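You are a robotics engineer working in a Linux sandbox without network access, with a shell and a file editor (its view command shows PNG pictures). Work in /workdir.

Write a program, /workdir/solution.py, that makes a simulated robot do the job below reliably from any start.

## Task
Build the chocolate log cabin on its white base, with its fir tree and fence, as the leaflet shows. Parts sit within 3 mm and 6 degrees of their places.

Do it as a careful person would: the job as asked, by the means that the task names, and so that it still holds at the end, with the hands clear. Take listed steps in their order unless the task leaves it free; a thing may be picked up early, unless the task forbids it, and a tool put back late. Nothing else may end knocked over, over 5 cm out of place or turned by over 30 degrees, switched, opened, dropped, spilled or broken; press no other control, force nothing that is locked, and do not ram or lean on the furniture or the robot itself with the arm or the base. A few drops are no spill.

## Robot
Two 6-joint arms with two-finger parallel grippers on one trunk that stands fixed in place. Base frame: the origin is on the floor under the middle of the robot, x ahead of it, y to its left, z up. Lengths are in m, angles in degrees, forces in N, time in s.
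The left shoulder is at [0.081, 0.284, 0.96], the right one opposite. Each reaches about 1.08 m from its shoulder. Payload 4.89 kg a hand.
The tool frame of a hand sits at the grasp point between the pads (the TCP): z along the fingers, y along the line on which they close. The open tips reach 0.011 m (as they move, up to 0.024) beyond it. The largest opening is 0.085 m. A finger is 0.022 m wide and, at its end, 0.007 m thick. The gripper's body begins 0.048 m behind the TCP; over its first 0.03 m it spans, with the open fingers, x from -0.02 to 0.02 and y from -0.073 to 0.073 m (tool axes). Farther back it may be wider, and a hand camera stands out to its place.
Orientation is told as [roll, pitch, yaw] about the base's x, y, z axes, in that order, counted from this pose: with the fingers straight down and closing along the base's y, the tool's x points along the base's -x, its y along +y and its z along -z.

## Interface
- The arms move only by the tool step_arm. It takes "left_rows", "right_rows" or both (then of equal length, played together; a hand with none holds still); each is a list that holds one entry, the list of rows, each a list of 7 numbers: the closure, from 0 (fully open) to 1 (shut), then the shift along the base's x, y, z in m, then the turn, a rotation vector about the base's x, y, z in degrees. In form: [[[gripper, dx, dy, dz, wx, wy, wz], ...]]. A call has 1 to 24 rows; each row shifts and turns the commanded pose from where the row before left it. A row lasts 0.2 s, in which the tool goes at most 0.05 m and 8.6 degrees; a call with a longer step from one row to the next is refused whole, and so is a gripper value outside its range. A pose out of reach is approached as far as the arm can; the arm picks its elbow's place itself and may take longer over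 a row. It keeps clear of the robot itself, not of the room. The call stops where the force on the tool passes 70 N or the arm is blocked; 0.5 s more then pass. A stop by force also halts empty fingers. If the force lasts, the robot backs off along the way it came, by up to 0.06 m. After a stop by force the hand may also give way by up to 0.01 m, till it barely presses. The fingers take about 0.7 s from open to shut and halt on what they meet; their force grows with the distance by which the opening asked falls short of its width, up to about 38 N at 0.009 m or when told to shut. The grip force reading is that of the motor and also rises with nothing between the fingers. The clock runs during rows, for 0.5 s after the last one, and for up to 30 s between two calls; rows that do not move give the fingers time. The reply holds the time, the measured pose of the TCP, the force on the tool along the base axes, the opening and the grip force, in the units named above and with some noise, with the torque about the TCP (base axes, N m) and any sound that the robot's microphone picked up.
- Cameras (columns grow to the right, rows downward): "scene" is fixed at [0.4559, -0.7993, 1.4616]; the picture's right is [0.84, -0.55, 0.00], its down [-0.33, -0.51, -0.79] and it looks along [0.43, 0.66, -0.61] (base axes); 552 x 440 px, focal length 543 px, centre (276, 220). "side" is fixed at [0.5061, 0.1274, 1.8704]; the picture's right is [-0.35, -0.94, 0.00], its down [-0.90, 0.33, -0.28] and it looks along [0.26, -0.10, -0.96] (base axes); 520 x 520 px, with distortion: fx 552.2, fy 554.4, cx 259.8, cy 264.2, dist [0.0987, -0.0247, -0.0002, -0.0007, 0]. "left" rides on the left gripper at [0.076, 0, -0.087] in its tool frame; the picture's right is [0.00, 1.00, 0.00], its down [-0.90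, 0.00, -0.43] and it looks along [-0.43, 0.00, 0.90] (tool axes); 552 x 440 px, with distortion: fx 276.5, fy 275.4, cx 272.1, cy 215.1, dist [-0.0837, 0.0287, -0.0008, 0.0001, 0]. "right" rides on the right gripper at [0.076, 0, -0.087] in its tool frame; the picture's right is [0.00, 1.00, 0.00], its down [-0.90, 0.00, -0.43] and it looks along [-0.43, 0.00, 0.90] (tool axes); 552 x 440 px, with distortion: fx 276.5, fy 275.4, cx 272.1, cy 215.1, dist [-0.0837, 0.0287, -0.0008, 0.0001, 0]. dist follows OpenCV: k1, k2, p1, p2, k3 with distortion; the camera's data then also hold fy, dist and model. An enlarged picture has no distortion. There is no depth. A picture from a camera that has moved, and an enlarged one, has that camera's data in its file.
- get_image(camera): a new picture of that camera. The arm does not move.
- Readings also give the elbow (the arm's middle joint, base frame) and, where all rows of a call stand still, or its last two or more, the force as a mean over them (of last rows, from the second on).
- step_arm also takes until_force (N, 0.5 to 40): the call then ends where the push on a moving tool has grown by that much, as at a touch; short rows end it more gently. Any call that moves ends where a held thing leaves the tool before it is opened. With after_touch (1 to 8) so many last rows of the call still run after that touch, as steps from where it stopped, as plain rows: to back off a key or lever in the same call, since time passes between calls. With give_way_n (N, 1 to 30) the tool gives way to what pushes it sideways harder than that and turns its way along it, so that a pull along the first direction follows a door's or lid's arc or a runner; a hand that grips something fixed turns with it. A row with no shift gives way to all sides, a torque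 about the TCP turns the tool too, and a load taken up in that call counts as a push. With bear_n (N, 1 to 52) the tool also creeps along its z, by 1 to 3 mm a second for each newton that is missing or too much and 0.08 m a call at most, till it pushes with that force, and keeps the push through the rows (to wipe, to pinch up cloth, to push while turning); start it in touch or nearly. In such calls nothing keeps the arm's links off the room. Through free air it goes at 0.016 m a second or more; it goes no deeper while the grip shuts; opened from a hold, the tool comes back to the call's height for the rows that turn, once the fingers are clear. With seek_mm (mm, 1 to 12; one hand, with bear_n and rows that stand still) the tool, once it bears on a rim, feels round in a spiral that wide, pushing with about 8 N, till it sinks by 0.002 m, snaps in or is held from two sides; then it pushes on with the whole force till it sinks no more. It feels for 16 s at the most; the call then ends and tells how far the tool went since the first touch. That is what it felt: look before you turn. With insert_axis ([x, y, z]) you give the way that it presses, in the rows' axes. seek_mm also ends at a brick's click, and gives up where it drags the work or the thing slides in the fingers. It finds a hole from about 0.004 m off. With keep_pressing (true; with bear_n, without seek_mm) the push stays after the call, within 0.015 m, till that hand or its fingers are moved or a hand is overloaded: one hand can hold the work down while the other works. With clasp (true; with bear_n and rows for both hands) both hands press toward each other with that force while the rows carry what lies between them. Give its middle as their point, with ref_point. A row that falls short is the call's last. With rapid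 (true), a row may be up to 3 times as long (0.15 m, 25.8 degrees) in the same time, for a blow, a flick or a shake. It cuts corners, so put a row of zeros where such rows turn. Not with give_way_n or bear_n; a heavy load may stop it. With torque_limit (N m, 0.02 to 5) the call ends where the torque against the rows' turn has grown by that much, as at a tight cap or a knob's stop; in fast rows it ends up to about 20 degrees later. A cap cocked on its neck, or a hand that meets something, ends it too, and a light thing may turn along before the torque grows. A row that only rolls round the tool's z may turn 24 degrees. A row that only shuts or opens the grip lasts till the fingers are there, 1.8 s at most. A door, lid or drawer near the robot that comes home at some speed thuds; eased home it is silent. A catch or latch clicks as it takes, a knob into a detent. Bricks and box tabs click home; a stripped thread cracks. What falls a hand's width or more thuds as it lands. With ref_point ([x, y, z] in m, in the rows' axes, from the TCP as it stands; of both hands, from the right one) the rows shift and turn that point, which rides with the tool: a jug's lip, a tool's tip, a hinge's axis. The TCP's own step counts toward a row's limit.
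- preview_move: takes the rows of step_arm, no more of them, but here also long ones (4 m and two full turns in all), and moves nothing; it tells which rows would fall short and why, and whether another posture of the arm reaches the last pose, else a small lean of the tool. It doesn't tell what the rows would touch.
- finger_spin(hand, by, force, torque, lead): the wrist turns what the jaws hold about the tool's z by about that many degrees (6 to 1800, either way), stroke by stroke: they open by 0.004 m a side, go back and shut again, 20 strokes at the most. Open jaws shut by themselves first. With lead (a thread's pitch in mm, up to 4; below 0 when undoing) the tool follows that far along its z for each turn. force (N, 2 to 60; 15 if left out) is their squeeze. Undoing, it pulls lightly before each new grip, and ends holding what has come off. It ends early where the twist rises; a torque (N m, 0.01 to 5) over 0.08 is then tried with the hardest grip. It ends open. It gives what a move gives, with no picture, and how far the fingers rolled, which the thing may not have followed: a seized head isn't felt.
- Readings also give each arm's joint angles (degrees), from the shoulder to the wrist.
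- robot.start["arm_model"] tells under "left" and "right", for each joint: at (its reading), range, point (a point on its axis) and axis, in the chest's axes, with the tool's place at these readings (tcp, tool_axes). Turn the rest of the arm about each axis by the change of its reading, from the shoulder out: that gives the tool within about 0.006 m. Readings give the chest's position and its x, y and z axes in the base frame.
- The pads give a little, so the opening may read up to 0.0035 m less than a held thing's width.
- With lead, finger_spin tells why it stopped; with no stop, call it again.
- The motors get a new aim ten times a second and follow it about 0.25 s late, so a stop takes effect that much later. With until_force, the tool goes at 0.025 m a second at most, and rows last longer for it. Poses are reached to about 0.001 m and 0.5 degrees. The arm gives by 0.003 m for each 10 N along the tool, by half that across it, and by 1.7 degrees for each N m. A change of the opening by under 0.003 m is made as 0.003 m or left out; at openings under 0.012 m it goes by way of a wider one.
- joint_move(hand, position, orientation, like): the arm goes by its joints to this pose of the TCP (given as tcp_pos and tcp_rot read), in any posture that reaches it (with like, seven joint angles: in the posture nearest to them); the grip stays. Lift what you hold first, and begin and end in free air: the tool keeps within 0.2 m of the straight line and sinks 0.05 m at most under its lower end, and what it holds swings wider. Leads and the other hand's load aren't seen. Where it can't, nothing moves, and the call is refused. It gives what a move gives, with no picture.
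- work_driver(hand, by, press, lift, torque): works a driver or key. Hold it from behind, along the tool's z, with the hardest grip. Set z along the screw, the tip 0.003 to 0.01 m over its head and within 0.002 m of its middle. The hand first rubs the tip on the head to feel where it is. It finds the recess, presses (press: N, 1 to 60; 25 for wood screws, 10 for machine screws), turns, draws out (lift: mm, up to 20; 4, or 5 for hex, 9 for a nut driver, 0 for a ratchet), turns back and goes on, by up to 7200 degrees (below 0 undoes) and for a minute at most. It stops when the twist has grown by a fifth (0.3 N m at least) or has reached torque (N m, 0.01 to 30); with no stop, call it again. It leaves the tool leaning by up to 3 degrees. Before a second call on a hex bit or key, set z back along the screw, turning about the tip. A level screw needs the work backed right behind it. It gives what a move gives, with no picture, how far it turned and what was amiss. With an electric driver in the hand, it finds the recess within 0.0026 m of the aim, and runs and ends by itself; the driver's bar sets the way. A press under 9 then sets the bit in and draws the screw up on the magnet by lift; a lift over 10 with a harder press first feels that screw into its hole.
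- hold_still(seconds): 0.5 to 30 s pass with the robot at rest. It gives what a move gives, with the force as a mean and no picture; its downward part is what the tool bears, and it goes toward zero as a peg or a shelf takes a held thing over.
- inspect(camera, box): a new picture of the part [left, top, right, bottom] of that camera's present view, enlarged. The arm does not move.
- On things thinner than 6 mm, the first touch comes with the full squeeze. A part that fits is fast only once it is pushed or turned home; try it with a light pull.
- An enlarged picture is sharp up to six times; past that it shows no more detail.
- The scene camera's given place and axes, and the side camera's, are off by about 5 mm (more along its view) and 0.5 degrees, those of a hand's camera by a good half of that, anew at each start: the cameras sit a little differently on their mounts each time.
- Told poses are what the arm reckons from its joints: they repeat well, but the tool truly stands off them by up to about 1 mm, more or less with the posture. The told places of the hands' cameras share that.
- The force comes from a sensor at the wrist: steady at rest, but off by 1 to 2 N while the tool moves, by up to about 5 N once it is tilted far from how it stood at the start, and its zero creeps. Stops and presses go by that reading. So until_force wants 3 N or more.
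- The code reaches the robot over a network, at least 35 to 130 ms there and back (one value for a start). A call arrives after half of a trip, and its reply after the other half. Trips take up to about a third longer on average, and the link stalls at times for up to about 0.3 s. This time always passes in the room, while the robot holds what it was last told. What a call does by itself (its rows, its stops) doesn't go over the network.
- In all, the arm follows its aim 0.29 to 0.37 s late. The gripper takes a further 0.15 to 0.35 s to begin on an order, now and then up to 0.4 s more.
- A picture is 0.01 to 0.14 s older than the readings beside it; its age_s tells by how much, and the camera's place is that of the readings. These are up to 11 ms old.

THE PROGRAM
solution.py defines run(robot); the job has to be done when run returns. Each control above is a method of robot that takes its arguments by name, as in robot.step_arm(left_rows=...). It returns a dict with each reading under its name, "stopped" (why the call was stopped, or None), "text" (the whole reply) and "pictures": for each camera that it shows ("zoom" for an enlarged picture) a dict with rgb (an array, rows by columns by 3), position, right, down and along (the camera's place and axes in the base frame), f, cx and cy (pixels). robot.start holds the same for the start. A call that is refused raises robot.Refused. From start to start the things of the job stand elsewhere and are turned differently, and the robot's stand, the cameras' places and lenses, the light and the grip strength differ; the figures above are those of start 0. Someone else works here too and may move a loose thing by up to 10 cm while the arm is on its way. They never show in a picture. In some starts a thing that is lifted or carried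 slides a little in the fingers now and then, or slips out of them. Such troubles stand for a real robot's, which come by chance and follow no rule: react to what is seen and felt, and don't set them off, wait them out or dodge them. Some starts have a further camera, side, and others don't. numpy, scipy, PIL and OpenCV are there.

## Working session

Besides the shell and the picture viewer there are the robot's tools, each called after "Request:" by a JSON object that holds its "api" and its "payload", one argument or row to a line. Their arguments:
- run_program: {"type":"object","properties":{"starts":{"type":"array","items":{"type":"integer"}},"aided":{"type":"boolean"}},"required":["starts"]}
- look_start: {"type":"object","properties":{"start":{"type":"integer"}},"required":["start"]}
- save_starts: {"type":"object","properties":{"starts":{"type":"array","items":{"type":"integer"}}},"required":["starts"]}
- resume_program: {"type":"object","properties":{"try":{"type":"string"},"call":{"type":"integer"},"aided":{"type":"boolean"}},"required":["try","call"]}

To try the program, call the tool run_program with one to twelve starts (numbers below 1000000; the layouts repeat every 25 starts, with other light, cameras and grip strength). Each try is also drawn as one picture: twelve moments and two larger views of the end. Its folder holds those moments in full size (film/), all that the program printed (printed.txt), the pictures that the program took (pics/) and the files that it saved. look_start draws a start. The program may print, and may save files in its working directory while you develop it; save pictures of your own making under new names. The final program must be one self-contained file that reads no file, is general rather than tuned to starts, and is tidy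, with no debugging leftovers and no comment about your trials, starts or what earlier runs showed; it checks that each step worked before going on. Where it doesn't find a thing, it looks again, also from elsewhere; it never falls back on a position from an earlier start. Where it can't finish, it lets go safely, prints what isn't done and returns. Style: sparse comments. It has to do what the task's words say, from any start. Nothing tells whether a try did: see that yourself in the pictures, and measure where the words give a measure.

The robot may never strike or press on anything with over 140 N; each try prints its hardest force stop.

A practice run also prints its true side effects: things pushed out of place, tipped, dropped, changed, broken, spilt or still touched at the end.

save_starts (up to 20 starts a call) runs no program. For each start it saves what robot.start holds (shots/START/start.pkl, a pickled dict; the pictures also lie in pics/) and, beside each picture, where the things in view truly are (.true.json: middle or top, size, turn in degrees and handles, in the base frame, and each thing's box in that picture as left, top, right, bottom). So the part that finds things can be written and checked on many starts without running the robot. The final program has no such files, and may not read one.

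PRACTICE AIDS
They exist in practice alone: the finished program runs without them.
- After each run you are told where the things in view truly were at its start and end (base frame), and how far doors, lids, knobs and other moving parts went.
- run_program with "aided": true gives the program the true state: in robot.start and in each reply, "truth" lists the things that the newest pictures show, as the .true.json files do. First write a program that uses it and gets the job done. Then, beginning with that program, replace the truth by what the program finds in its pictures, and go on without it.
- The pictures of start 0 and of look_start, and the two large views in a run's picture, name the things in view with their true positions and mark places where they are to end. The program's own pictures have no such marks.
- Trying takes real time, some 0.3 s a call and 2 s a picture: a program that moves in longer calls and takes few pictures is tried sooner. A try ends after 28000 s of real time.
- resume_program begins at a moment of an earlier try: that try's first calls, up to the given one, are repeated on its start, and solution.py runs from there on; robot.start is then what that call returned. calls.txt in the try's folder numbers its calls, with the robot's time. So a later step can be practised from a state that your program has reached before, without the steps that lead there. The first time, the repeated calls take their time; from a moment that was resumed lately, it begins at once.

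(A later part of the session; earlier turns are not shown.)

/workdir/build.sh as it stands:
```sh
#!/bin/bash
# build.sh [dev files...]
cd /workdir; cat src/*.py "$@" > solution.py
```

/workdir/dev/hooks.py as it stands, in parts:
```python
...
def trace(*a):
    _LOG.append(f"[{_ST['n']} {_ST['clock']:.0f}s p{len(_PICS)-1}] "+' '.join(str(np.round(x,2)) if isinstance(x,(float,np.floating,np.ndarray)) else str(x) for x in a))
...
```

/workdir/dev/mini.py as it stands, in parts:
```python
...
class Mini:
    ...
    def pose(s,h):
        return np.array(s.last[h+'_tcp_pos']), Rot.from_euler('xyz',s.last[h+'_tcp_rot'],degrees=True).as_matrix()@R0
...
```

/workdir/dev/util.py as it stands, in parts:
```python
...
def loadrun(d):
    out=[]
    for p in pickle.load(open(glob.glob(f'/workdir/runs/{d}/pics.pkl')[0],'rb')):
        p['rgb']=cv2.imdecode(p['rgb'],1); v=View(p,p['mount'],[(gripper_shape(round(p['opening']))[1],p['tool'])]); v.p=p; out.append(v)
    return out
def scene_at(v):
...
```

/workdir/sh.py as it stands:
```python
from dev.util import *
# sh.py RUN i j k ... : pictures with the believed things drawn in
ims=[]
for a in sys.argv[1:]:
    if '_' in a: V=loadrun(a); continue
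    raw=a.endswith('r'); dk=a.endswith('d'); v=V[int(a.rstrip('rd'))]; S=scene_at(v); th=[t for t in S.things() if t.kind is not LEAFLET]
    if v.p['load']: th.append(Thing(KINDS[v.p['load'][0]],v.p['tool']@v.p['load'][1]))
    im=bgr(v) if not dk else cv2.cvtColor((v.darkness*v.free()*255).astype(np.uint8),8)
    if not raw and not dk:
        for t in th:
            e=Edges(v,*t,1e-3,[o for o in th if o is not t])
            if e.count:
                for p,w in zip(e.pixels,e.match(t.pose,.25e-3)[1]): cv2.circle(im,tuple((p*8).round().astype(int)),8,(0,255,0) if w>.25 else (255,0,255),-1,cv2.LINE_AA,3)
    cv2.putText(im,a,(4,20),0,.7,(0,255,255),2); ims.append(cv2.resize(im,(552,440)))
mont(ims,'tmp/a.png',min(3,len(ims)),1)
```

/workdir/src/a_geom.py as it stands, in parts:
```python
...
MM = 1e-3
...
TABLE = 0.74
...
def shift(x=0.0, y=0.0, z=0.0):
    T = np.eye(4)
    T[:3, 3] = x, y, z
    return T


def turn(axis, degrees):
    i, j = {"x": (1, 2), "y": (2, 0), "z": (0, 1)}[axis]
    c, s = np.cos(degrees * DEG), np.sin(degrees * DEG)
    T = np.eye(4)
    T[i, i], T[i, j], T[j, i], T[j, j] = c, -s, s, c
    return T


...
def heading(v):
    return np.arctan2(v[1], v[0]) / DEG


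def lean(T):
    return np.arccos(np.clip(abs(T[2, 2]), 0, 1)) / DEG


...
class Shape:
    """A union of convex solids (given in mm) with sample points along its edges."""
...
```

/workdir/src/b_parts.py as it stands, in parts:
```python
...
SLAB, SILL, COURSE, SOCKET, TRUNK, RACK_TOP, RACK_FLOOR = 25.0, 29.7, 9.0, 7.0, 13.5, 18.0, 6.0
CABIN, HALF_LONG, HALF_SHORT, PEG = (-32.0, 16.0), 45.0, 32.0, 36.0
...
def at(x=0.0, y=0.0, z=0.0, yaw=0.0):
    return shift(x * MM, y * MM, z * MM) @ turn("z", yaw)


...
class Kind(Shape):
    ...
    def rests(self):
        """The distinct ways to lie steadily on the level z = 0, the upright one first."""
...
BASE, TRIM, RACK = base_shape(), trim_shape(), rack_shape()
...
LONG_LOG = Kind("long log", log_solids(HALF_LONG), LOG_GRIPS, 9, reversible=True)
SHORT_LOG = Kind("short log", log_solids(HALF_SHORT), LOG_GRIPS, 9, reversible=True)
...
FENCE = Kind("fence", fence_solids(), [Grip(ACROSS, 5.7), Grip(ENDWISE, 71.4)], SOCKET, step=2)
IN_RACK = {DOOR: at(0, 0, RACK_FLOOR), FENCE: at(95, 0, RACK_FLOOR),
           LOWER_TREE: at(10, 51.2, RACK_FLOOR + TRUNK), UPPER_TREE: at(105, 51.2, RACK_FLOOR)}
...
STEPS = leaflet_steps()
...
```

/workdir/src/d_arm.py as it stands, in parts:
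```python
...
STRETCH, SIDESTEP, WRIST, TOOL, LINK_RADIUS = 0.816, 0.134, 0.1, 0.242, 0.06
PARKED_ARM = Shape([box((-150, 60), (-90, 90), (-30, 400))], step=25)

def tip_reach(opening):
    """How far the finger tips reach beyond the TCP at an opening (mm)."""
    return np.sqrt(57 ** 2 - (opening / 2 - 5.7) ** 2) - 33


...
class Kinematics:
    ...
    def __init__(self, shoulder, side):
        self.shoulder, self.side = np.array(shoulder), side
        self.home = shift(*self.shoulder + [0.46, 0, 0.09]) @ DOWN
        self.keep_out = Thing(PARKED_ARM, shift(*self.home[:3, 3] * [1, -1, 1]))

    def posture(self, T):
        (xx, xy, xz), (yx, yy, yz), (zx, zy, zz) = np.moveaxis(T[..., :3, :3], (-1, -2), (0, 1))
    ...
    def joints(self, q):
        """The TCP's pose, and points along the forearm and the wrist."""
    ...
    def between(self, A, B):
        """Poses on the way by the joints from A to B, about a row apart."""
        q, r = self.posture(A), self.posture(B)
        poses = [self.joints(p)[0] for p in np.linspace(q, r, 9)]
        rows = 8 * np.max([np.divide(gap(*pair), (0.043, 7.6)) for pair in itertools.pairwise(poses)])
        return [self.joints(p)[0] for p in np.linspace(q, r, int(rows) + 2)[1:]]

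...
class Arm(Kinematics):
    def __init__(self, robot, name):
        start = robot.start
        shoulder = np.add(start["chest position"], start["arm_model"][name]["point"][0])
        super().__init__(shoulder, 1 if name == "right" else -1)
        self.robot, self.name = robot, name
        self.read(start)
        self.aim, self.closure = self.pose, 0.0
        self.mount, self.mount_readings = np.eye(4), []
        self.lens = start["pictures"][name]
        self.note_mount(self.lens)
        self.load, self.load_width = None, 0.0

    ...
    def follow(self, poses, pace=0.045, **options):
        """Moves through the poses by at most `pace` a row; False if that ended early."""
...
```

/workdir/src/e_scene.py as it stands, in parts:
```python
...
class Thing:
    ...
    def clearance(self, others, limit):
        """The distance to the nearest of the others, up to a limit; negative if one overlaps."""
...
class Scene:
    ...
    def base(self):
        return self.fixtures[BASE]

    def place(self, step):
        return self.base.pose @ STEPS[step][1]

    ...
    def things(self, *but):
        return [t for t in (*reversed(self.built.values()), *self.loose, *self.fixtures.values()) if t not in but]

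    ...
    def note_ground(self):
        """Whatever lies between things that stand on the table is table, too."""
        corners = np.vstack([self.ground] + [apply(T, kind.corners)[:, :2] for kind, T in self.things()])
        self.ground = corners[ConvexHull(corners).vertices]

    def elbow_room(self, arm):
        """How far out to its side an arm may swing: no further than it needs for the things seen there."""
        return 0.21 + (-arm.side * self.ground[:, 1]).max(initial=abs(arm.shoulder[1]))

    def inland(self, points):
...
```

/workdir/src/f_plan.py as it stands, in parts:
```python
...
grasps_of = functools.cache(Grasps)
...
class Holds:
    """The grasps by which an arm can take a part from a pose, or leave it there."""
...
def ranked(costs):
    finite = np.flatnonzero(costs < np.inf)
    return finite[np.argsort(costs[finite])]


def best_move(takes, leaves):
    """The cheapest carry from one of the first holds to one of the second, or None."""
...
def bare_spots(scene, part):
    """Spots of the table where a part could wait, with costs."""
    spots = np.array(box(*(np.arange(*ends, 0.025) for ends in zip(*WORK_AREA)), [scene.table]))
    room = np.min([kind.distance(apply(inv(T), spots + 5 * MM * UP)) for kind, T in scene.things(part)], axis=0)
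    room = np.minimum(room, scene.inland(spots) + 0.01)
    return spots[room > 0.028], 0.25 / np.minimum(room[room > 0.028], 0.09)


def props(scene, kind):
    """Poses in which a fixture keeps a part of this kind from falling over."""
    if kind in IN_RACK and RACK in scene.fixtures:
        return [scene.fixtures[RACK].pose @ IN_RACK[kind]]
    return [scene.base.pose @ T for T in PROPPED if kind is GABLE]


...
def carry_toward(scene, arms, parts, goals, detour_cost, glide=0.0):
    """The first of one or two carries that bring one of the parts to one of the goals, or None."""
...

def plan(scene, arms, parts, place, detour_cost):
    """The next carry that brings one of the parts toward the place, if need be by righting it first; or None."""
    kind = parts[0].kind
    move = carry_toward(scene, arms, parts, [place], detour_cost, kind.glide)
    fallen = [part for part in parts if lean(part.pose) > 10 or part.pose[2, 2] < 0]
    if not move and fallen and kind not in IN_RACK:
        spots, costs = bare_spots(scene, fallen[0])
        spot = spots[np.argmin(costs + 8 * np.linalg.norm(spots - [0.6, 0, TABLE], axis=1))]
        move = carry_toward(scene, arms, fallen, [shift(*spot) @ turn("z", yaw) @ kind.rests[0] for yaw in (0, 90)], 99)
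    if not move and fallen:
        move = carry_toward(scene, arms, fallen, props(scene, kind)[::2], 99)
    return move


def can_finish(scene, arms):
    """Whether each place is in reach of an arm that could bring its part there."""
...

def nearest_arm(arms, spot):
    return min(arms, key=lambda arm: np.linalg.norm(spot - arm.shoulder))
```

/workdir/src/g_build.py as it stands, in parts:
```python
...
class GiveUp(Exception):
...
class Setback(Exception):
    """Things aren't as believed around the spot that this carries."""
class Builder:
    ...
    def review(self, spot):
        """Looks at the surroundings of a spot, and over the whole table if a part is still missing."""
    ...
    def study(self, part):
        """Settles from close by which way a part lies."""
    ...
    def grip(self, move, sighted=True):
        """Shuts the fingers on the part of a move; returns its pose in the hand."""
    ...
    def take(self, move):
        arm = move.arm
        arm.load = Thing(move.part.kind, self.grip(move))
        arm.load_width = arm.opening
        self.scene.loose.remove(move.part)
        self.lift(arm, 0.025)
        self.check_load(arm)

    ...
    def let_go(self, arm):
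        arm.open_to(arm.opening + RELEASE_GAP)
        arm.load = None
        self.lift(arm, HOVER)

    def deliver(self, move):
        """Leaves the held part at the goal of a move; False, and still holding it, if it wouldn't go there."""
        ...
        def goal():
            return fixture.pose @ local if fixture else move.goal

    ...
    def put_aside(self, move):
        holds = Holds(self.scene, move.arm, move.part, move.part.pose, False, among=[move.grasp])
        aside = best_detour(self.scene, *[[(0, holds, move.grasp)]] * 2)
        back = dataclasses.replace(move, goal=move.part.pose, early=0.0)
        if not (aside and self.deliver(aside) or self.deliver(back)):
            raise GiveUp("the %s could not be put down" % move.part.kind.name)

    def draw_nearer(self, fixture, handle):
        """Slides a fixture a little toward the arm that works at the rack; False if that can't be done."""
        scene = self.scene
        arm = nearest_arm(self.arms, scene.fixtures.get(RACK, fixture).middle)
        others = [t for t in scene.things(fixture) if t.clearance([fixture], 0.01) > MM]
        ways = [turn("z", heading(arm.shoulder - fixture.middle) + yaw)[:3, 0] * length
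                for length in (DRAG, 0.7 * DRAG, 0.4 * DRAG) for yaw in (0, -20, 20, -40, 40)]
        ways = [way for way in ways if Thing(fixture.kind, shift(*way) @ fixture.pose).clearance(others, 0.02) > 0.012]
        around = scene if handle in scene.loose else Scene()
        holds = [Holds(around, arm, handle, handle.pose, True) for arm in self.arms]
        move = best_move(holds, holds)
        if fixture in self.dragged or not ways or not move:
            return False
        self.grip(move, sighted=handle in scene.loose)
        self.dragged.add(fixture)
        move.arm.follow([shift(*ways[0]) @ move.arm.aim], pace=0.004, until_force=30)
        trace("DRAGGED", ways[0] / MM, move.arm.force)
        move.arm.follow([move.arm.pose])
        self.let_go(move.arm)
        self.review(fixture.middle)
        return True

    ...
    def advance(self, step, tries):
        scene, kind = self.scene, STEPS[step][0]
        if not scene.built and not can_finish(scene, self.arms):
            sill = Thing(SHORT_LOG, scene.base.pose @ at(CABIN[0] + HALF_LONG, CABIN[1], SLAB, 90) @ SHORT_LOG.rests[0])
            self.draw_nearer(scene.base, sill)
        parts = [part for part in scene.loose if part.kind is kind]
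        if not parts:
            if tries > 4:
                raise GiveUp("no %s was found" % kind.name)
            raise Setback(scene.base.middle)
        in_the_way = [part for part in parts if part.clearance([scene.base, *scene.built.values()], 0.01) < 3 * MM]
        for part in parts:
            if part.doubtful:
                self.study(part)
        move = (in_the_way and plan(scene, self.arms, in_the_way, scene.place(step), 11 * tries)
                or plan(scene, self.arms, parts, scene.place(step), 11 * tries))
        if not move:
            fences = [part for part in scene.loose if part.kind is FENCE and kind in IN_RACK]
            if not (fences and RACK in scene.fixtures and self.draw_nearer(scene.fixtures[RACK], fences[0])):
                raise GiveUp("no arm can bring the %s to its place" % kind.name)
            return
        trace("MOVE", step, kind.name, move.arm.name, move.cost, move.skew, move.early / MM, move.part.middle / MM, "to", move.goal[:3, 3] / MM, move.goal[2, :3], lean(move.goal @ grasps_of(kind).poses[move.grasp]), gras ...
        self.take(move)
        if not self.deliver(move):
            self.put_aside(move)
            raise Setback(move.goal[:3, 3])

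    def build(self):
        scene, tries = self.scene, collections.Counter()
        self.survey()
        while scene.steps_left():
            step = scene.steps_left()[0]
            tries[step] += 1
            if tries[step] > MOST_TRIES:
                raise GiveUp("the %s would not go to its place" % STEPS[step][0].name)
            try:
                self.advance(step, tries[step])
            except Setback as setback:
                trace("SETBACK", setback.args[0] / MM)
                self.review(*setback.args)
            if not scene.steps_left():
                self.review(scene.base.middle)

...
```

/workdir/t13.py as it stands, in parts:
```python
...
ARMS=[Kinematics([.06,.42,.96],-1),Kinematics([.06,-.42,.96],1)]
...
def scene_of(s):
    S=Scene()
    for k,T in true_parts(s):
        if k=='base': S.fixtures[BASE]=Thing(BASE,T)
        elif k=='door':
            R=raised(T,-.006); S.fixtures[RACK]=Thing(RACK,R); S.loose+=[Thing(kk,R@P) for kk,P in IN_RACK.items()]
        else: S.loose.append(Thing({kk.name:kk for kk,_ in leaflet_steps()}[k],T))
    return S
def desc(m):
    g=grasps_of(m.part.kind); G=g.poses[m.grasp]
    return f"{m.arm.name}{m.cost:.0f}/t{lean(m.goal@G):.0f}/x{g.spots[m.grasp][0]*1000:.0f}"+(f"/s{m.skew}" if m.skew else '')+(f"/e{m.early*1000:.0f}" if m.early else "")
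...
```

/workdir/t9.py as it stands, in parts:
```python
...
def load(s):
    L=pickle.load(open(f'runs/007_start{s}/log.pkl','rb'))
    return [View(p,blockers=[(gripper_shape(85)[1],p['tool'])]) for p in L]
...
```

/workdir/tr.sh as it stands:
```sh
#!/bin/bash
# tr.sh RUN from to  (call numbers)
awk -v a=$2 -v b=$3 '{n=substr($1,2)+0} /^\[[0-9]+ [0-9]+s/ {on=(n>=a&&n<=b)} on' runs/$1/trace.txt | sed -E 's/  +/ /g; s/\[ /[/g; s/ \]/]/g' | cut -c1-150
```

```bash
cd /workdir && ./tr.sh 012_start17 0 60 | head -50; echo; ./tr.sh 012_start9 60 110 | grep -v found | head -40; for r in 8 18 9; do echo == $r; grep -E "SETBACK|SLIP|NOT ARR|STOPPED|TEXT|SEARCH|study|DRAG|gone" runs/012_start$r/trace.txt | cut -c1-170; done
```

```text
[0 0s p-1] NOT ARRIVED False [128.7 -185.1 54.1 -0.1 0.1 0.1] [0. 0. 0.]
[1 1s p-1] NOT ARRIVED False [128.8 -185.1 33.8 -0.1 0.1 0.1] [-0.9 0.4 -0.5]
[2 2s p-1] NOT ARRIVED False [128.8 -184.9 14.2 -0.1 0.1 0.1] [-0.5 -0.2 -0.1]
[3 4s p-1] NOT ARRIVED False [128.8 -184.8 -6.2 -0.1 0.1 0.1] [-0.7 0. -0.4]
[4 5s p-1] NOT ARRIVED False [129. -185. -26. -0.1 0.1 0.1] [-1.1 0.9 -0.8]
[5 6s p-1] NOT ARRIVED False [129. -184.7 -46.1 -0.1 0.1 0.1] [-1.1 -0.4 -1.1]
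[6 7s p-1] NOT ARRIVED False [129. -184.5 -66. -0.1 0.1 0.1] [-0.9 0.3 -0.5]
[7 8s p-1] NOT ARRIVED False [128.6 -185.2 -85.8 -0.1 0.1 0.1] [-0.5 -0.3 -0.3]
[9 11s p-1] NOT ARRIVED False [310.4 -131.65 -73.52 -15.1 0.11 0.09] [-0.7 0.3 -0.2]
[10 12s p-1] NOT ARRIVED False [310.6 -136.98 -93.42 -15.1 0.11 0.09] [-0.6 0.7 -0.5]
[11 14s p-1] NOT ARRIVED False [391.16 -182.32 -263.4 -15.06 18.01 -2.24] [-0.8 0.9 -0.6]
[12 15s p-1] NOT ARRIVED False [384.98 -187.53 -281.7 -14.96 18.01 -2.25] [-0.7 0.9 -0.3]
[13 16s p-1] NOT ARRIVED False [378.83 -304.71 -328.92 -0.08 18.1 0.11] [-0.5 0. -0.4]
[14 17s p-1] NOT ARRIVED False [372.68 -304.61 -347.85 -0.08 18.1 0.11] [-0.6 0.7 -0.7]
[15 18s p-1] NOT ARRIVED False [366.63 -574.61 -366.8 -0.08 18.1 0.11] [-0.1 0.5 -0.2]
[16 20s p-1] NOT ARRIVED False [360.83 -575.11 -385.95 -0.18 18.1 0.13] [-0.9 0.7 -0.4]
[17 21s p-1] NOT ARRIVED False [311. -575.41 -253.93 -0.1 0.1 0.1] [0. 0.1 -0.4]
[18 22s p-1] NOT ARRIVED False [310.7 -575.71 -274.13 -0.1 0.1 0.1] [-0.6 1. -0.7]
[19 23s p-1] NOT ARRIVED False [310.7 -305.21 -293.83 -0.1 0.1 0.1] [-0.8 0.3 -0.5]
[20 25s p-1] NOT ARRIVED False [310.5 -305.61 -314.33 -0.1 0.1 0.1] [0.2 0.8 -0.8]
[21 26s p-1] NOT ARRIVED False [129.3 -185.2 -346. -0.1 0.1 0.1] [-0.4 0.6 -0.2]
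[22 27s p-1] NOT ARRIVED False [129.2 -185. -365.6 -0.1 0.1 0.1] [0.2 0.3 -0.7]
[23 28s p-1] NOT ARRIVED False [128.8 -185.3 -385.1 -0.1 0.1 0.1] [-0.4 -0.1 -0.4]
[24 30s p-1] NOT ARRIVED False [129.3 -184.6 -406.2 -0.1 -0. 0.1] [-0.8 -0.2 -0.5]
[25 31s p-1] NOT ARRIVED False [128.6 -185.3 -425.4 -0.1 0.1 0.1] [-0.7 -0.2 -1.1]
[26 32s p-1] NOT ARRIVED False [142.6 -178. -445.7 -0.1 -0. 0.1] [-0.9 0.6 -0.7]
[27 34s p-1] NOT ARRIVED False [205.7 -142.3 -465.6 -0.1 -0. 0.1] [-0.4 0.4 -0.3]
[44 58s p6] fixture 0.48 [781.88 -181.67 741.21 -0.33 0.4 -21.65]
[44 58s p6] fixture 0.46 [1000.32 -131.06 740.22 -0.03 -0.07 0.23]

[61 82s p27] base scores [0.6 0.57 0.64 0.61 0.64 0.66 0.59]
[61 82s p27] finger score 0.55
[61 82s p27] finger score 0.62
[61 82s p27] calibration left [0.45 -1.67 0.67 0.2 0.23 0.01 0.66 0.81 -0.09 0. -0.06 -0.07] 
 [[-0.87 -0.42 -0.49 -0.58 -1.23 -0.03]
 [-0.66 1.07 0.15 -0.62 -0.39 0.87]
 [0.37 0.43 0.43 0.01 -0.99 -0.22]
 [0.56 0.82 0.85 0.2 -0.74 0.28]
 [-0.43 -0.4 0.06 1.03 -1.2 -0.18]
 [-0.09 -0.48 0.41 -0.66 0.03 0.18]
 [1.18 -0.92 -2.13 -0.16 -0.39 -1.01]
 [1.79 0.16 -0.76 -0.19 0.77 -0.33]
 [0.8 0.1 0.49 -0.13 1.32 -0.37]]
[61 82s p27] fixture 0.37 [847.77 -222.79 737.52 0.63 -0.5 -80.83]
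[61 82s p27] MOVE 0 long log left 10.3 0 0.0 [758.44 240.44 748.99] to [878.07 -18.22 778.78] [-0. 0. 1.] 8.92 17.8
[64 105s p28] refit 0.7 [0.44 0.96] [0.84 0.06 -0.25 -0.05 0.02 0.12]
[65 109s p28] down [-0.15 -0.23 -0.66 0.25 -0.03 0.31] [1. 0.4 -0.1]
[66 109s p29] refit 0.56 [0.41 0.72] [-1.16 -0.08 -0.3 -0.08 -0.2 0.]
[71 114s p29] shut -0.3 34.1 [0.8 0.1 0.] [0.32 -0. -0.31 0. 0.27 0.]
[73 116s p30] load [0.46 0.46 0.37 0.46] 305 [0.59 -0.04 0.99 -0.11 -0.42 -0.08] 17.5 34.1
[76 124s p31] load [0.4 0.4 0.33 0.4] 292 [0.13 0.11 -0.39 0.11 0.43 0.01] 17.5 34.0
[77 124s p32] fixture 0.71 1341 [-0.29 0.29 0.41 0.01 0. 0.01]
[81 129s p32] above [0.01 0.08 10.78 -0.21 0.26 0.08] [0.3 0.4 -0.6]
[82 132s p32] touch [-0.22 0.03 -1.27 -0.11 -0.14 -0.01] [-0.3 1.1 1.7]
[86 136s p34] fixture 0.63 1668 [0.06 -0.18 0.17 0.04 -0.04 0.02]
[86 136s p34] sits 0 [0.39 0.41 0.98 0.17 0.18] 329 [0.61 0.12 -0.19 -0.43 0.81 0.06]
[86 136s p34] MOVE 1 long log right 9.86 0 0.0 [659.27 67.55 748.84] to [833.09 -63.87 779.4] [0. 0. 1.] 0.0 17.8
[90 148s p35] refit 0.67 [0.39 0.95] [-0.27 -0.57 -0.1 -0.05 0.13 0.07]
[91 151s p35] down [-0.55 0.31 -0.2 -0.03 -0.34 0.08] [0. -0.5 0.2]
[92 151s p36] refit 0.53 [0.34 0.73] [0.71 -0.22 -0.42 -0.02 0.16 0.02]
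[97 156s p36] shut -0.3 28.3 [0.7 -0.5 0.3] [0.7 -0. 0.6 -0. -0.2 -0.]
[99 158s p37] load [0.37 0.37 0.31 0.34] 299 [-0.47 0.13 0.53 0.08 -0.2 -0.18] 17.5 28.3
[101 164s p38] load [0.45 0.45 0.37 0.37] 299 [0.18 0.03 0.11 0.09 -0.19 -0.] 17.5 28.1
[102 164s p39] fixture 0.59 870 [-0.35 -0.89 -0.29 -0. -0.01 0.03]
[106 168s p39] above [-0.23 -0.07 10.9 -0.07 -0.19 0.07] [0.3 -0.5 -0.2]
[107 170s p39] touch [0.3 -0.01 -0.45 0.13 0.41 0.07] [-0.4 -0.8 1.4]
== 8
[404 553s p131]   study roof [63.55 61.67] [ 698.97 -336.24  772.67] [-0.  0.  1.]
== 18
[413 618s p131]   study roof [61.96 60.37] [ 765.97 -396.39  773.  ] [-0. -0.  1.]
== 9
[246 368s p81] SETBACK [1030.51  464.14  748.91]
[258 386s p86]   gone short log -0.19 [1030.51  464.14  748.91]
[380 556s p123] DRAGGED [-39.43  -6.74   0.  ] [ 2.   0.  -0.6]
[395 581s p128]   gone door -0.04 [ 847.8  -222.8   772.19]
[395 581s p128]   gone fence 0.04 [ 862.91 -318.59  764.88]
[395 581s p128]   gone lower tree half -0.07 [ 900.59 -224.6   783.41]
[395 581s p128]   gone upper tree half 0.01 [ 917.14 -319.58  781.68]
```

View /workdir/runs/012_start9/film.png

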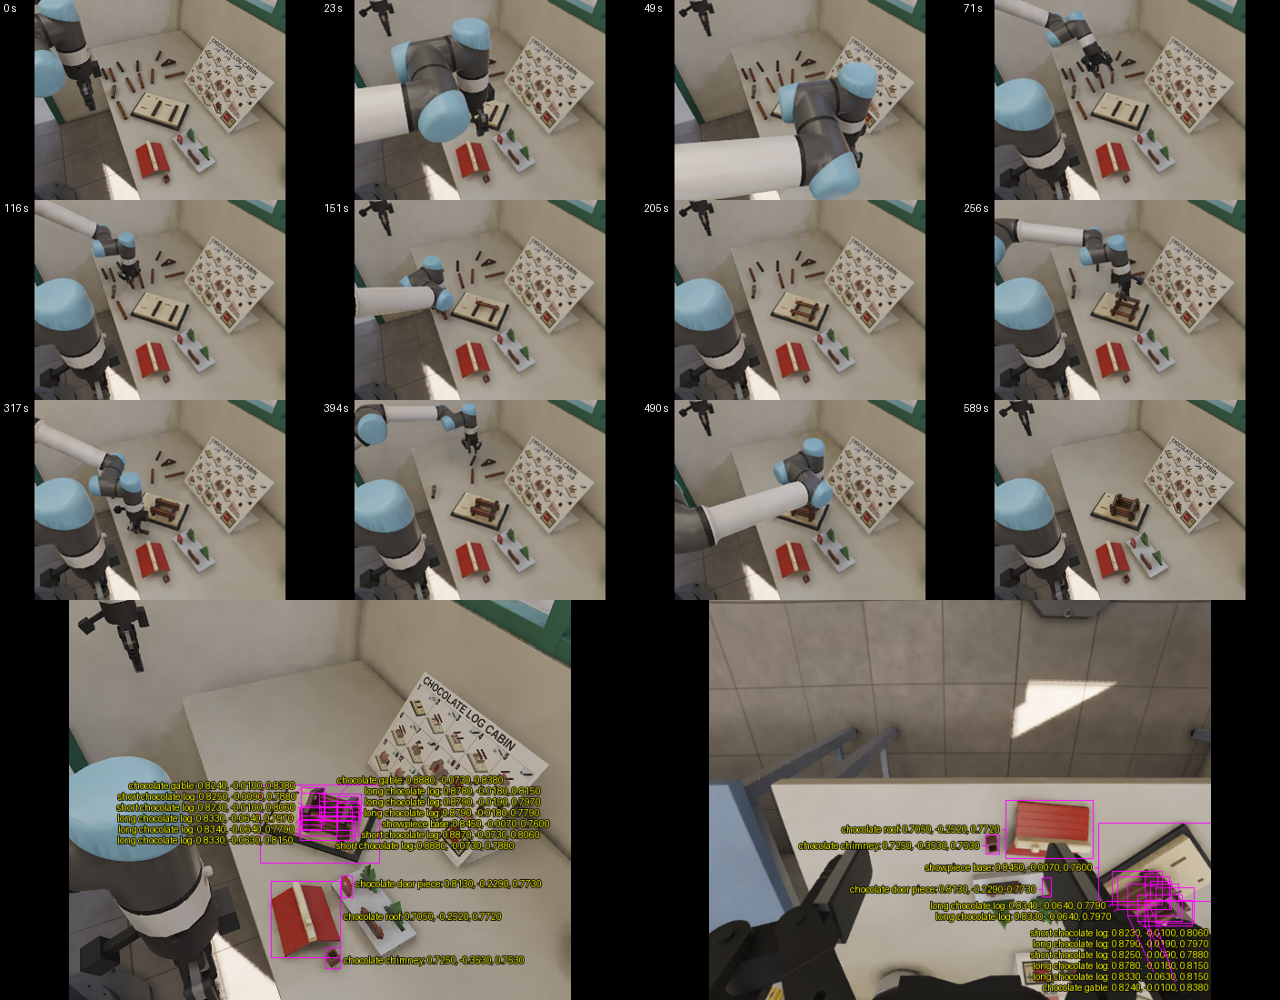

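```bash
cd /workdir && cat > t24.py <<'E'
from t13 import *
V=loadrun('012_start9'); S=scene_at(V[28]); S.note_ground()
print(can_finish(S,ARMS))
arm=ARMS[1]; fixture=S.base
others=[t for t in S.things(fixture) if t.clearance([fixture],0.01)>MM]
print([(getattr(t.kind,'name','fix'),round(t.clearance([fixture],.06)*1000)) for t in others if t.clearance([fixture],.06)<.06])
sill=Thing(SHORT_LOG,S.base.pose@at(CABIN[0]+HALF_LONG,CABIN[1],SLAB,90)@SHORT_LOG.rests[0])
h=[Holds(Scene(),a,sill,sill.pose,True) for a in ARMS]; print(best_move(h,h))
B=S.base.pose
for L in (.04,.028,.016):
  for yaw in (0,-20,20,-40,40,-60):
    way=turn('z',heading(arm.shoulder-B[:3,3])+yaw)[:3,0]*L
    print(L,yaw,way*1000,round(Thing(BASE,shift(*way)@B).clearance(others,.02)*1000))
E
OMP_NUM_THREADS=1 python t24.py 2>&1 | cut -c1-200
```

```text
False
[('door', 40), ('lower tree half', 19), ('long log', 13), ('long log', 38), ('long log', 29), ('fix', 17)]
Move(arm=<dev.util.Kinematics object at 0x7fc646223ed0>, part=Thing(kind=<dev.util.Kind object at 0x7fc6462239d0>, pose=array([[-0.7 ,  0.71,  0.  ,  0.82],
       [-0.71, -0.7 , -0.  , -0.01],
       [-0.  , -0.  ,  1.  ,  0.77],
       [ 0.  ,  0.  ,  0.  ,  1.  ]]), doubtful=False), grasp=np.int64(720), skew=0, goal=array([[-0.7 ,  0.71,  0.  ,  0.82],
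       [-0.71, -0.7 , -0.  , -0.01],
       [-0.  , -0.  ,  1.  ,  0.77],
       [ 0.  ,  0.  ,  0.  ,  1.  ]]), cost=np.float64(10.040735795785336), early=0.0)
0.04 0 [-35.39 -18.64   0.  ] -4
0.04 -20 [-39.63  -5.41   0.  ] -4
0.04 20 [-26.88 -29.62   0.  ] -2
0.04 -40 [-39.09   8.47   0.  ] -8
0.04 40 [-15.13 -37.03   0.  ] -9
0.04 -60 [-33.84  21.33   0.  ] -9
0.028 0 [-24.77 -13.05   0.  ] -4
0.028 -20 [-27.74  -3.79   0.  ] -4
0.028 20 [-18.82 -20.74   0.  ] 1
0.028 -40 [-27.37   5.93   0.  ] -4
0.028 40 [-10.59 -25.92   0.  ] -1
0.028 -60 [-23.69  14.93   0.  ] -3
0.016 0 [-14.16  -7.46   0.  ] 2
0.016 -20 [-15.85  -2.17   0.  ] 1
0.016 20 [-10.75 -11.85   0.  ] 5
0.016 -40 [-15.64   3.39   0.  ] 2
0.016 40 [ -6.05 -14.81   0.  ] 7
0.016 -60 [-13.54   8.53   0.  ] 3
```

```bash
cd /workdir && python - <<'E'
import pickle,glob,numpy as np
for f in sorted(glob.glob('shots/*/start.pkl'),key=lambda f:int(f.split('/')[1])):
    s=pickle.load(open(f,'rb')); print(f.split('/')[1],np.round(s['left_tcp_pos'],2),np.round(s['right_tcp_pos'],2),np.round(s['chest position'],2),end=' | ')
E
python - <<'E'
from dev.ed import *
sub("""        self.keep_out = Thing(PARKED_ARM, shift(*self.home[:3, 3] * [1, -1, 1]))
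""","""        self.keep_out = Thing(PARKED_ARM, shift(*self.home[:3, 3] * [1, -1, 1]))
        self.leeway = abs(self.shoulder[1]) + ELBOW_ROOM
""")
sub("PARKED_ARM = Shape(","ELBOW_ROOM = 0.21\nPARKED_ARM = Shape(")
sub("""        self.aim, self.closure = self.pose, 0.0
""","""        self.aim, self.closure = self.pose, 0.0
        self.leeway = max(self.leeway, abs(self.joints(self.posture(self.pose))[1][:, 1]).max() + LINK_RADIUS + 0.02)
""")
sub("""        return 0.21 + (-arm.side * self.ground[:, 1]).max(initial=abs(arm.shoulder[1]))
""","""        return (ELBOW_ROOM - arm.side * self.ground[:, 1]).max(initial=arm.leeway)
""")
between("def plan(scene,","def nearest_arm",'''def into_the_open(scene, arms, parts):
    """The first carry that brings one of the parts, upright, to a roomy spot between the arms; or None."""
    spots, costs = bare_spots(scene, None)
    spot = spots[np.argmin(costs + 8 * np.linalg.norm(spots - [0.6, 0, TABLE], axis=1))]
    goals = [shift(*spot) @ turn("z", yaw) @ parts[0].kind.rests[0] for yaw in range(0, 180, 45)]
    goals = [T for T in goals if Thing(parts[0].kind, T).clearance(scene.things(), 0.02) > 0.012]
    return carry_toward(scene, arms, parts, goals, 99)


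def plan(scene, arms, parts, place, detour_cost):
    """The next carry that brings one of the parts toward the place, if need be by righting it first; or None."""
    kind = parts[0].kind
    move = carry_toward(scene, arms, parts, [place], detour_cost, kind.glide)
    fallen = [part for part in parts if lean(part.pose) > 10 or part.pose[2, 2] < 0]
    if not move and fallen and kind not in IN_RACK:
        move = into_the_open(scene, arms, fallen)
    if not move and fallen:
        move = carry_toward(scene, arms, fallen, props(scene, kind)[::2], 99)
    return move


def can_finish(scene, arms, way):
    """Whether, with the base shifted this way, each place is in reach of an arm that could bring its part there."""
    future = Scene()
    future.table, future.ground = scene.table, scene.ground
    future.fixtures = {**scene.fixtures, BASE: Thing(BASE, shift(*way) @ scene.base.pose)}
    for step, (kind, _) in enumerate(STEPS):
        part = Thing(kind, future.place(step))
        bearers = [nearest_arm(arms, T[:3, 3]) for T in props(scene, kind) if kind in IN_RACK] or arms
        leaves = (Holds(future, arm, part, part.pose @ S, False, early=kind.glide)
                  for arm in bearers for S in kind.symmetries)
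        if not any(best_move([holds], [holds]) for holds in leaves):
            return False
        future.built[step] = part
    return True


def ways_nearer(scene, arms, fixture, lengths):
    """Shifts of a fixture toward the arm that works at the rack, each with the parts that would have to make way."""
    toward = nearest_arm(arms, scene.fixtures.get(RACK, fixture).middle).shoulder - fixture.middle
    others = [t for t in scene.things(fixture) if t.clearance([fixture], 0.01) > MM]
    for length, yaw in itertools.product(lengths, (0, -20, 20, -40, 40)):
        way = turn("z", heading(toward) + yaw)[:3, 0] * length
        moved = Thing(fixture.kind, shift(*way) @ fixture.pose)
        blockers = [t for t in others if moved.clearance([t], 0.01) < 6 * MM]
        if all(t in scene.loose and t.kind not in IN_RACK for t in blockers):
            yield way, blockers


''')
between("    def draw_nearer(","    def build(self)",'''    def transfer(self, move):
        trace("MOVE", move.part.kind.name, move.arm.name, move.cost, move.skew, move.early / MM, move.part.middle / MM, "to", move.goal[:3, 3] / MM, move.goal[2, :3], lean(move.goal @ grasps_of(move.part.kind).poses[move.grasp]), grasps_of(move.part.kind).widths[move.grasp])
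        self.take(move)
        if not self.deliver(move):
            self.put_aside(move)
            raise Setback(move.goal[:3, 3])

    # bringing things into reach

    def slide(self, fixture, handle, ways):
        """Drags a fixture one of the ways, or first takes a part out of that way; False if neither can be done."""
        scene = self.scene
        way, blockers = next(iter(ways), (None, None))
        if way is None:
            return False
        if blockers:
            move = into_the_open(scene, self.arms, blockers[:1])
            return bool(move) and not self.transfer(move)
        holds = [Holds(scene, arm, handle, handle.pose, True, among=None) for arm in self.arms]
        move = best_move(holds, holds)
        if not move:
            return False
        self.grip(move, sighted=handle in scene.loose)
        move.arm.follow([shift(*way) @ move.arm.aim], pace=0.004, until_force=30)
        trace("DRAGGED", way / MM, move.arm.force)
        self.dragged.add(fixture)
        move.arm.follow([move.arm.pose])
        self.let_go(move.arm)
        self.review(fixture.middle)
        return True

    def draw_base_nearer(self):
        scene, doubt = self.scene, np.array([4 * MM, 0, 0])
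        if len(scene.built) > 2 or can_finish(scene, self.arms, doubt):
            return False
        sill = Thing(SHORT_LOG, scene.base.pose @ at(CABIN[0] + HALF_LONG, CABIN[1], SILL, 90))
        ways = ways_nearer(scene, self.arms, scene.base, (0.025, 0.035, 0.045, 0.07, 0.1))
        return self.slide(scene.base, sill, (way for way in ways if can_finish(scene, self.arms, way[0] + 2 * doubt)))

    def draw_rack_nearer(self):
        rack = self.scene.fixtures.get(RACK)
        if not rack or rack in self.dragged:
            return False
        fences = [part for part in self.scene.loose if part.kind is FENCE and part.clearance([rack], MM) < 0]
        ways = sorted(ways_nearer(self.scene, self.arms, rack, (0.042, 0.032, 0.022)), key=lambda way: len(way[1]))
        return bool(fences) and self.slide(rack, fences[0], ways)

    # the whole

    def advance(self, step, tries):
        scene, kind = self.scene, STEPS[step][0]
        if self.draw_base_nearer():
            return
        parts = [part for part in scene.loose if part.kind is kind]
        if not parts:
            if tries > 4:
                raise GiveUp("no %s was found" % kind.name)
            raise Setback(scene.base.middle)
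        in_the_way = [part for part in parts if part.clearance([scene.base, *scene.built.values()], 0.01) < 3 * MM]
        for part in parts:
            if part.doubtful:
                self.study(part)
        move = (in_the_way and plan(scene, self.arms, in_the_way, scene.place(step), 11 * tries)
                or plan(scene, self.arms, parts, scene.place(step), 11 * tries))
        if move:
            self.transfer(move)
        elif not (kind in IN_RACK and self.draw_rack_nearer()):
            raise GiveUp("no arm can bring the %s to its place" % kind.name)

''')
sub("""            return bool(move) and not self.transfer(move)
        holds = [Holds(scene, arm, handle, handle.pose, True, among=None) for arm in self.arms]
""","""            if move:
                self.transfer(move)
            return bool(move)
        holds = [Holds(scene, arm, handle, handle.pose, True) for arm in self.arms]
""")
E
cat > t24.py <<'E'
from t13 import *
V=loadrun('012_start9'); S=scene_at(V[28]); S.note_ground(); d=np.array([.004,0,0])
print(can_finish(S,ARMS,d))
for way,b in ways_nearer(S,ARMS,S.base,(.025,.035,.045,.07)):
    print(way*1000,[t.kind.name for t in b],can_finish(S,ARMS,way+2*d))
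m=into_the_open(S,ARMS,b[:1]); print(desc(m),m.goal[:3,3])
sill=Thing(SHORT_LOG,S.base.pose@at(CABIN[0]+HALF_LONG,CABIN[1],SILL,90))
for n in range(3):
    h=[Holds(S,a,sill,sill.pose,True) for a in ARMS]; m=best_move(h,h); print(m and (desc(m),(m.goal@grasps_of(SHORT_LOG).poses[m.grasp])[2,3]-tip_reach(17.8)*MM-S.table))
    S.built[n]=Thing(LONG_LOG,S.place(n))
for s in range(25):
    S=scene_of(s); S.note_ground(); print(s,can_finish(S,ARMS,d),end='; ')
E
OMP_NUM_THREADS=1 python t24.py 2>&1 | cut -c1-400
```

```text
0 [0.67 0.38 1.02] [ 0.54 -0.16  1.06] [ 0.   -0.    0.96] | 1 [0.54 0.25 1.08] [ 0.68 -0.16  1.  ] [-0.   -0.    0.96] | 2 [0.55 0.3  1.07] [ 0.61 -0.22  1.07] [-0.   -0.    0.96] | 3 [0.51 0.23 1.07] [ 0.68 -0.25  1.  ] [-0.   -0.    0.96] | 4 [0.67 0.32 1.05] [ 0.52 -0.22  1.06] [-0.    0.    0.96] | 5 [0.65 0.37 1.05] [ 0.68 -0.27  1.03] [0.   0.   0.96] | 6 [0.52 0.29 1.01] [ 0.54 -0.15  1.  ] [ 0.   -0.    0.96] | 7 [0.61 0.28 1.08] [ 0.52 -0.29  1.  ] [ 0.   -0.    0.96] | 8 [0.56 0.28 1.04] [ 0.67 -0.24  1.06] [-0.   -0.    0.96] | 9 [0.5  0.35 1.01] [ 0.54 -0.14  1.08] [-0.   -0.    0.96] | 10 [0.68 0.36 1.  ] [ 0.67 -0.16  1.01] [0.   0.   0.96] | 11 [0.53 0.29 1.08] [ 0.54 -0.16  1.09] [-0.    0.    0.96] | 12 [0.65 0.4  1.09] [ 0.54 -0.15  1.03] [0.   0.   0.96] | 13 [0.6  0.24 1.08] [ 0.7  -0.35  1.  ] [0.   0.   0.96] | 14 [0.52 0.22 1.08] [ 0.63 -0.21  1.08] [-0.    0.    0.96] | 15 [0.51 0.3  1.06] [ 0.65 -0.27  1.02] [0.   0.   0.96] | 16 [0.62 0.4  1.01] [ 0.55 -0.1   1.06] [-0.   -0.    0.96] | 17 [0.6  0.32 1.05] [ 0.39 -0.61  1.  ] [-0.   -0.    0.96] | 18 [0.58 0.21 1.04] [ 0.51 -0.23  1.05] [ 0.   -0.    0.96] | 19 [0.54 0.34 1.03] [ 0.54 -0.15  1.02] [0.   0.   0.96] | 20 [0.5  0.38 1.01] [ 0.59 -0.15  1.03] [ 0.   -0.    0.96] |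 21 [0.52 0.21 1.08] [ 0.67 -0.35  1.04] [-0.    0.    0.96] | 22 [0.69 0.29 1.03] [ 0.53 -0.19  1.01] [-0.   -0.    0.96] | 23 [0.59 0.29 1.05] [ 0.59 -0.19  1.  ] [-0.    0.    0.96] | 24 [0.54 0.28 0.99] [ 0.65 -0.1   1.  ] [-0.    0.    0.96] | False
[-22.12 -11.65   0.  ] ['long log'] False
[-24.77  -3.38   0.  ] ['long log'] False
[-24.43   5.29   0.  ] ['long log'] False
[-30.97 -16.31   0.  ] ['long log'] True
[-34.68  -4.74   0.  ] ['long log'] True
[-34.21   7.41   0.  ] ['long log'] False
[-39.81 -20.97   0.  ] ['long log'] True
[-44.59  -6.09   0.  ] ['long log'] True
[-43.98   9.53   0.  ] ['long log'] True
[-61.93 -32.62   0.  ] ['long log'] True
[-69.36  -9.47   0.  ] ['long log'] True
[-68.41  14.82   0.  ] ['long log'] True
R10/t0/x-4 [ 0.7  -0.1   0.75]
None
None
None
0 True; 1 True; 2 True; 3 True; 4 True; 5 True; 6 True; 7 True; 8 True; 9 False; 10 True; 11 True; 12 True; 13 True; 14 True; 15 True; 16 True; 17 True; 18 True; 19 True; 20 True; 21 True; 22 True; 23 True; 24 True; 
```

```bash
cd /workdir && python - <<'E'
from dev.ed import *
between("def into_the_open(","def plan(scene",'''def into_the_open(scene, arms, parts):
    """The first carry that brings one of the parts, upright, to a roomy spot between the arms; or None."""
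    kind, (spots, costs) = parts[0].kind, bare_spots(scene, None)
    waiting = (Thing(kind, shift(*spots[n]) @ turn("z", yaw) @ kind.rests[0])
               for n in ranked(costs + 8 * np.linalg.norm(spots - [0.6, 0, TABLE], axis=1)) for yaw in range(0, 180, 45))
    goals = (t.pose for t in waiting if t.clearance(scene.things(), 0.02) > 0.016 and t.clearance([scene.base], 1) > 0.055)
    return carry_toward(scene, arms, parts, list(itertools.islice(goals, 4)), 99)


''')
sub("""        moved = Thing(fixture.kind, shift(*way) @ fixture.pose)
        blockers = [t for t in others if moved.clearance([t], 0.01) < 6 * MM]
""","""        stages = [Thing(fixture.kind, shift(*way * k / 4) @ fixture.pose) for k in range(1, 5)]
        blockers = [t for t in others if t.clearance(stages, 0.01) < 6 * MM]
""")
sub("""        holds = [Holds(scene, arm, handle, handle.pose, True) for arm in self.arms]
""","""        around = Scene()
        around.loose = scene.things(fixture)
        holds = [Holds(around, arm, handle, handle.pose, True) for arm in self.arms]
""")
sub("at(CABIN[0] + HALF_LONG, CABIN[1], SILL, 90))","at(CABIN[0] + HALF_LONG, CABIN[1], SLAB, 90) @ SHORT_LOG.rests[0])")
E
cat > t24.py <<'E'
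from t13 import *
V=loadrun('012_start9'); S=scene_at(V[28]); S.note_ground(); d=np.array([.004,0,0])
for way,b in ways_nearer(S,ARMS,S.base,(.035,.045)):
    print(way*1000,[t.kind.name for t in b],can_finish(S,ARMS,way+2*d))
m=into_the_open(S,ARMS,b[:1]); print(desc(m),m.goal[:3,3],heading(m.goal[:,0]))
sill=Thing(SHORT_LOG,S.base.pose@at(CABIN[0]+HALF_LONG,CABIN[1],SLAB,90)@SHORT_LOG.rests[0])
for n in range(3):
    A=Scene(); A.loose=S.things(S.base)
    h=[Holds(A,a,sill,sill.pose,True) for a in ARMS]; m=best_move(h,h); print(m and (desc(m),(m.goal@grasps_of(SHORT_LOG).poses[m.grasp])[2,3]-tip_reach(17.8)*MM-S.table))
    S.built[n]=Thing(LONG_LOG,S.place(n))
E
OMP_NUM_THREADS=1 python t24.py 2>&1 | cut -c1-400; grep -h "sits" runs/012_start8/trace.txt | tail -32 | sed -E 's/  +/ /g' | cut -c1-110
```

```text
[-30.97 -16.31   0.  ] ['long log'] True
[-34.68  -4.74   0.  ] ['long log'] True
[-34.21   7.41   0.  ] ['long log'] False
[-39.81 -20.97   0.  ] ['long log'] True
[-44.59  -6.09   0.  ] ['long log'] True
[-43.98   9.53   0.  ] ['long log'] True
L10/t0/x4 [ 0.65 -0.05  0.75] 135.0
('R10/t0/x3', np.float64(0.026666126684367852))
('R10/t0/x3', np.float64(0.026666126684367852))
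('R10/t0/x3', np.float64(0.026666126684367852))
[83 131s p34] sits 0 [0.36 0.38 0.99 0.49 0.57] 327 [-0.58 0.29 0.36 1.57 0.91 0.23]
[106 162s p41] sits 1 [0.35 0.35 0.98 0.4 0.42] 331 [ 0.27 -0.24 -0.09 0.73 -0.55 -0.1 ]
[128 190s p48] sits 2 [0.39 0.4 0.97 1.08 0.58] 273 [-1.3 -0.03 -0.17 -0.2 0.8 -0.22]
[149 217s p55] sits 3 [0.44 0.44 0.98 0.7 0.47] 271 [-1.24 0.03 0.38 0.45 0.84 -0.19]
[167 239s p62] sits 4 [0.35 0.37 0.98 0.31 0.43] 329 [ 0.24 0.39 0.72 1.45 -0.95 0.12]
[190 268s p69] sits 5 [0.36 0.37 0.99 0.53 0.5 ] 331 [ 0.4 0.28 -0.31 0.47 -0.58 0.07]
[213 297s p76] sits 6 [0.39 0.39 0.96 0.69 0.56] 271 [-0.63 0.47 -0.01 0.06 0.81 -0.11]
[235 324s p83] sits 7 [0.37 0.4 0.96 1.27 0.26] 266 [ 0.59 1.31 -0.67 0.74 -1.9 -0.2 ]
[261 362s p90] sits 8 [0.35 0.39 0.98 0.8 0.59] 325 [ 0.47 0.85 -0.37 1.46 -1.61 0.56]
[310 418s p103] sits 9 [0.33 0.36 0.98 0.51 0.46] 267 [-0.25 -0.38 0.13 1.84 -1.68 0.15]
[332 446s p110] sits 10 [0.46 0.47 0.86 0.82 0.19] 225 [-0.47 0.13 -0.85 -0.18 -0.15 -0.11]
[373 506s p121] sits 11 [0.4 0.43 0.84 0.91 0.26] 215 [-0.54 0.16 -1.46 -0.04 -0.02 0.08]
[397 537s p128] sits 12 [0.55 0.55 0.9 0.78 0.29] 130 [ 0.14 -0.87 0.4 0.31 0.05 -0.06]
[427 584s p138] sits 13 [0.65 0.66 0.77 0.66 0.13] 419 [-0.6 -0.31 -0.44 -0.02 0.22 -0.02]
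[448 610s p145] sits 14 [0.6 0.6 1. 0.5 0.11] 140 [-0.05 0.37 0.52 -0.04 0.14 -0.12]
[472 645s p152] sits 15 [0.59 0.6 0.99 0.15 0.22] 106 [-0.05 0.15 0.54 0.01 0.44 0.12]
[496 697s p159] sits 16 [0.61 0.61 0.95 0.43 0.23] 114 [ 0.05 0.28 -0.02 -0.2 -0.11 -0.21]
[515 721s p166] sits 17 [0.64 0.64 0.98 0.74 0.18] 182 [ 0.78 0.52 0.39 -0.01 -0.03 -0.06]
[527 740s p171] sits 17 [0.5 0.51 0.89 0.91 0.21] 1168 [ 0.78 0.95 -0.26 0.71 -0.1 -0.03]
[527 740s p171] sits 16 [0.5 0.51 0.95 0.5 0.16] 951 [-0.07 0.27 -0.44 -0.08 -0.08 -0.05]
[527 740s p171] sits 15 [0.5 0.5 0.95 0.26 0.35] 853 [-0.17 -0.1 -0.25 -0.01 0.13 -0.41]
[527 740s p171] sits 14 [0.61 0.61 0.96 0.62 0.22] 820 [-0.14 0.52 -0.35 0.18 -0.07 -0.26]
[527 740s p171] sits 13 [0.57 0.57 0.85 0.69 0.22] 2173 [-0.68 0.02 -0.28 0.07 0.06 0.21]
[527 740s p171] sits 12 [0.49 0.5 0.97 0.32 0.03] 251 [ 0.34 -0.33 -0.57 -0.51 -0.21 0.04]
```

View /workdir/runs/012_start18/film.png

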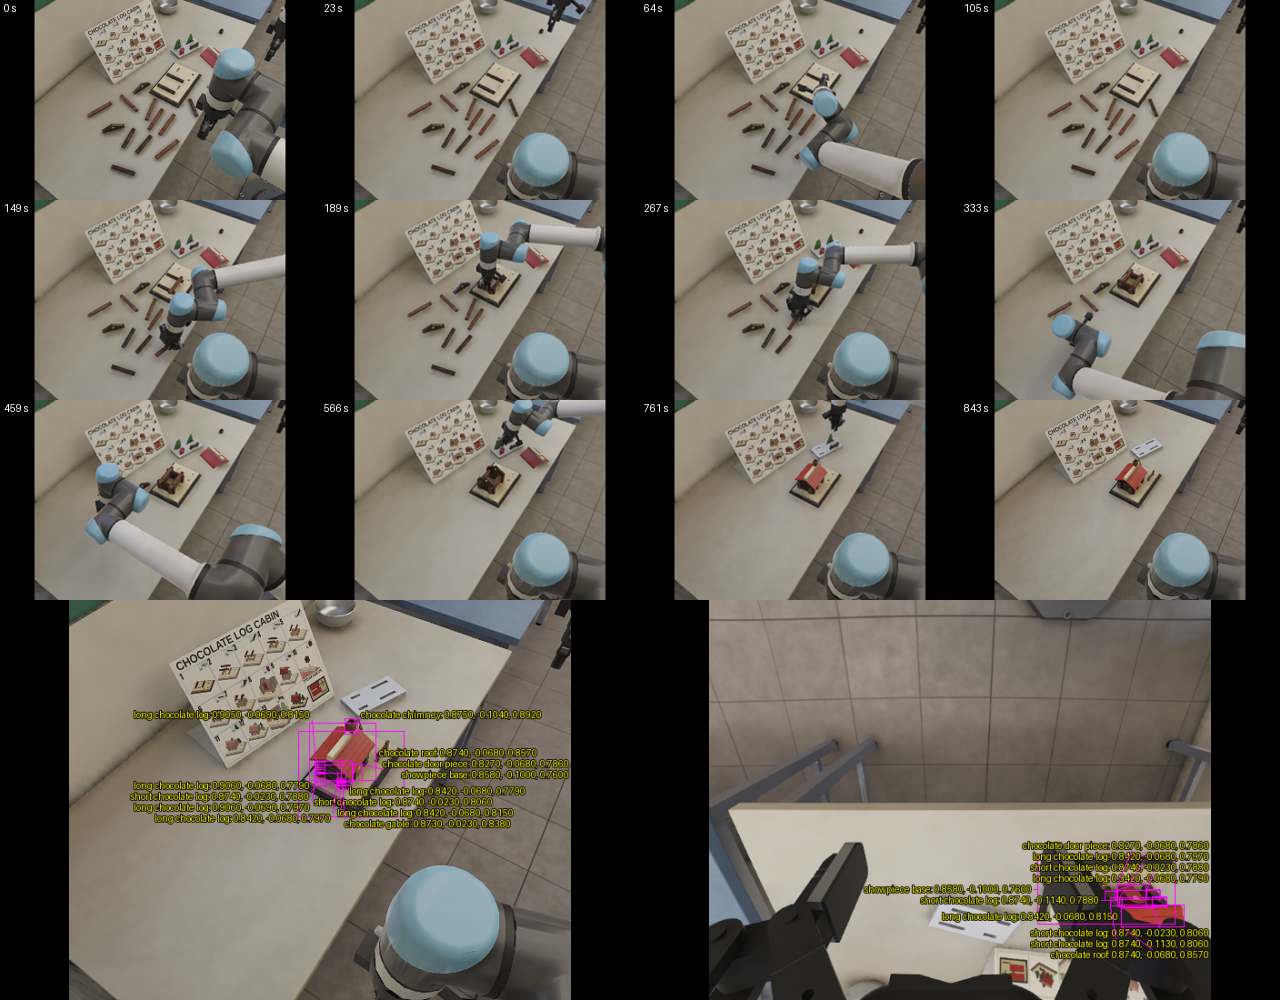

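```bash
cd /workdir && ./build.sh dev/hooks.py && python sh.py 012_start18 -1r -3r -5r 012_start8 -1r -3r -5r
```

```text
(no output)
```

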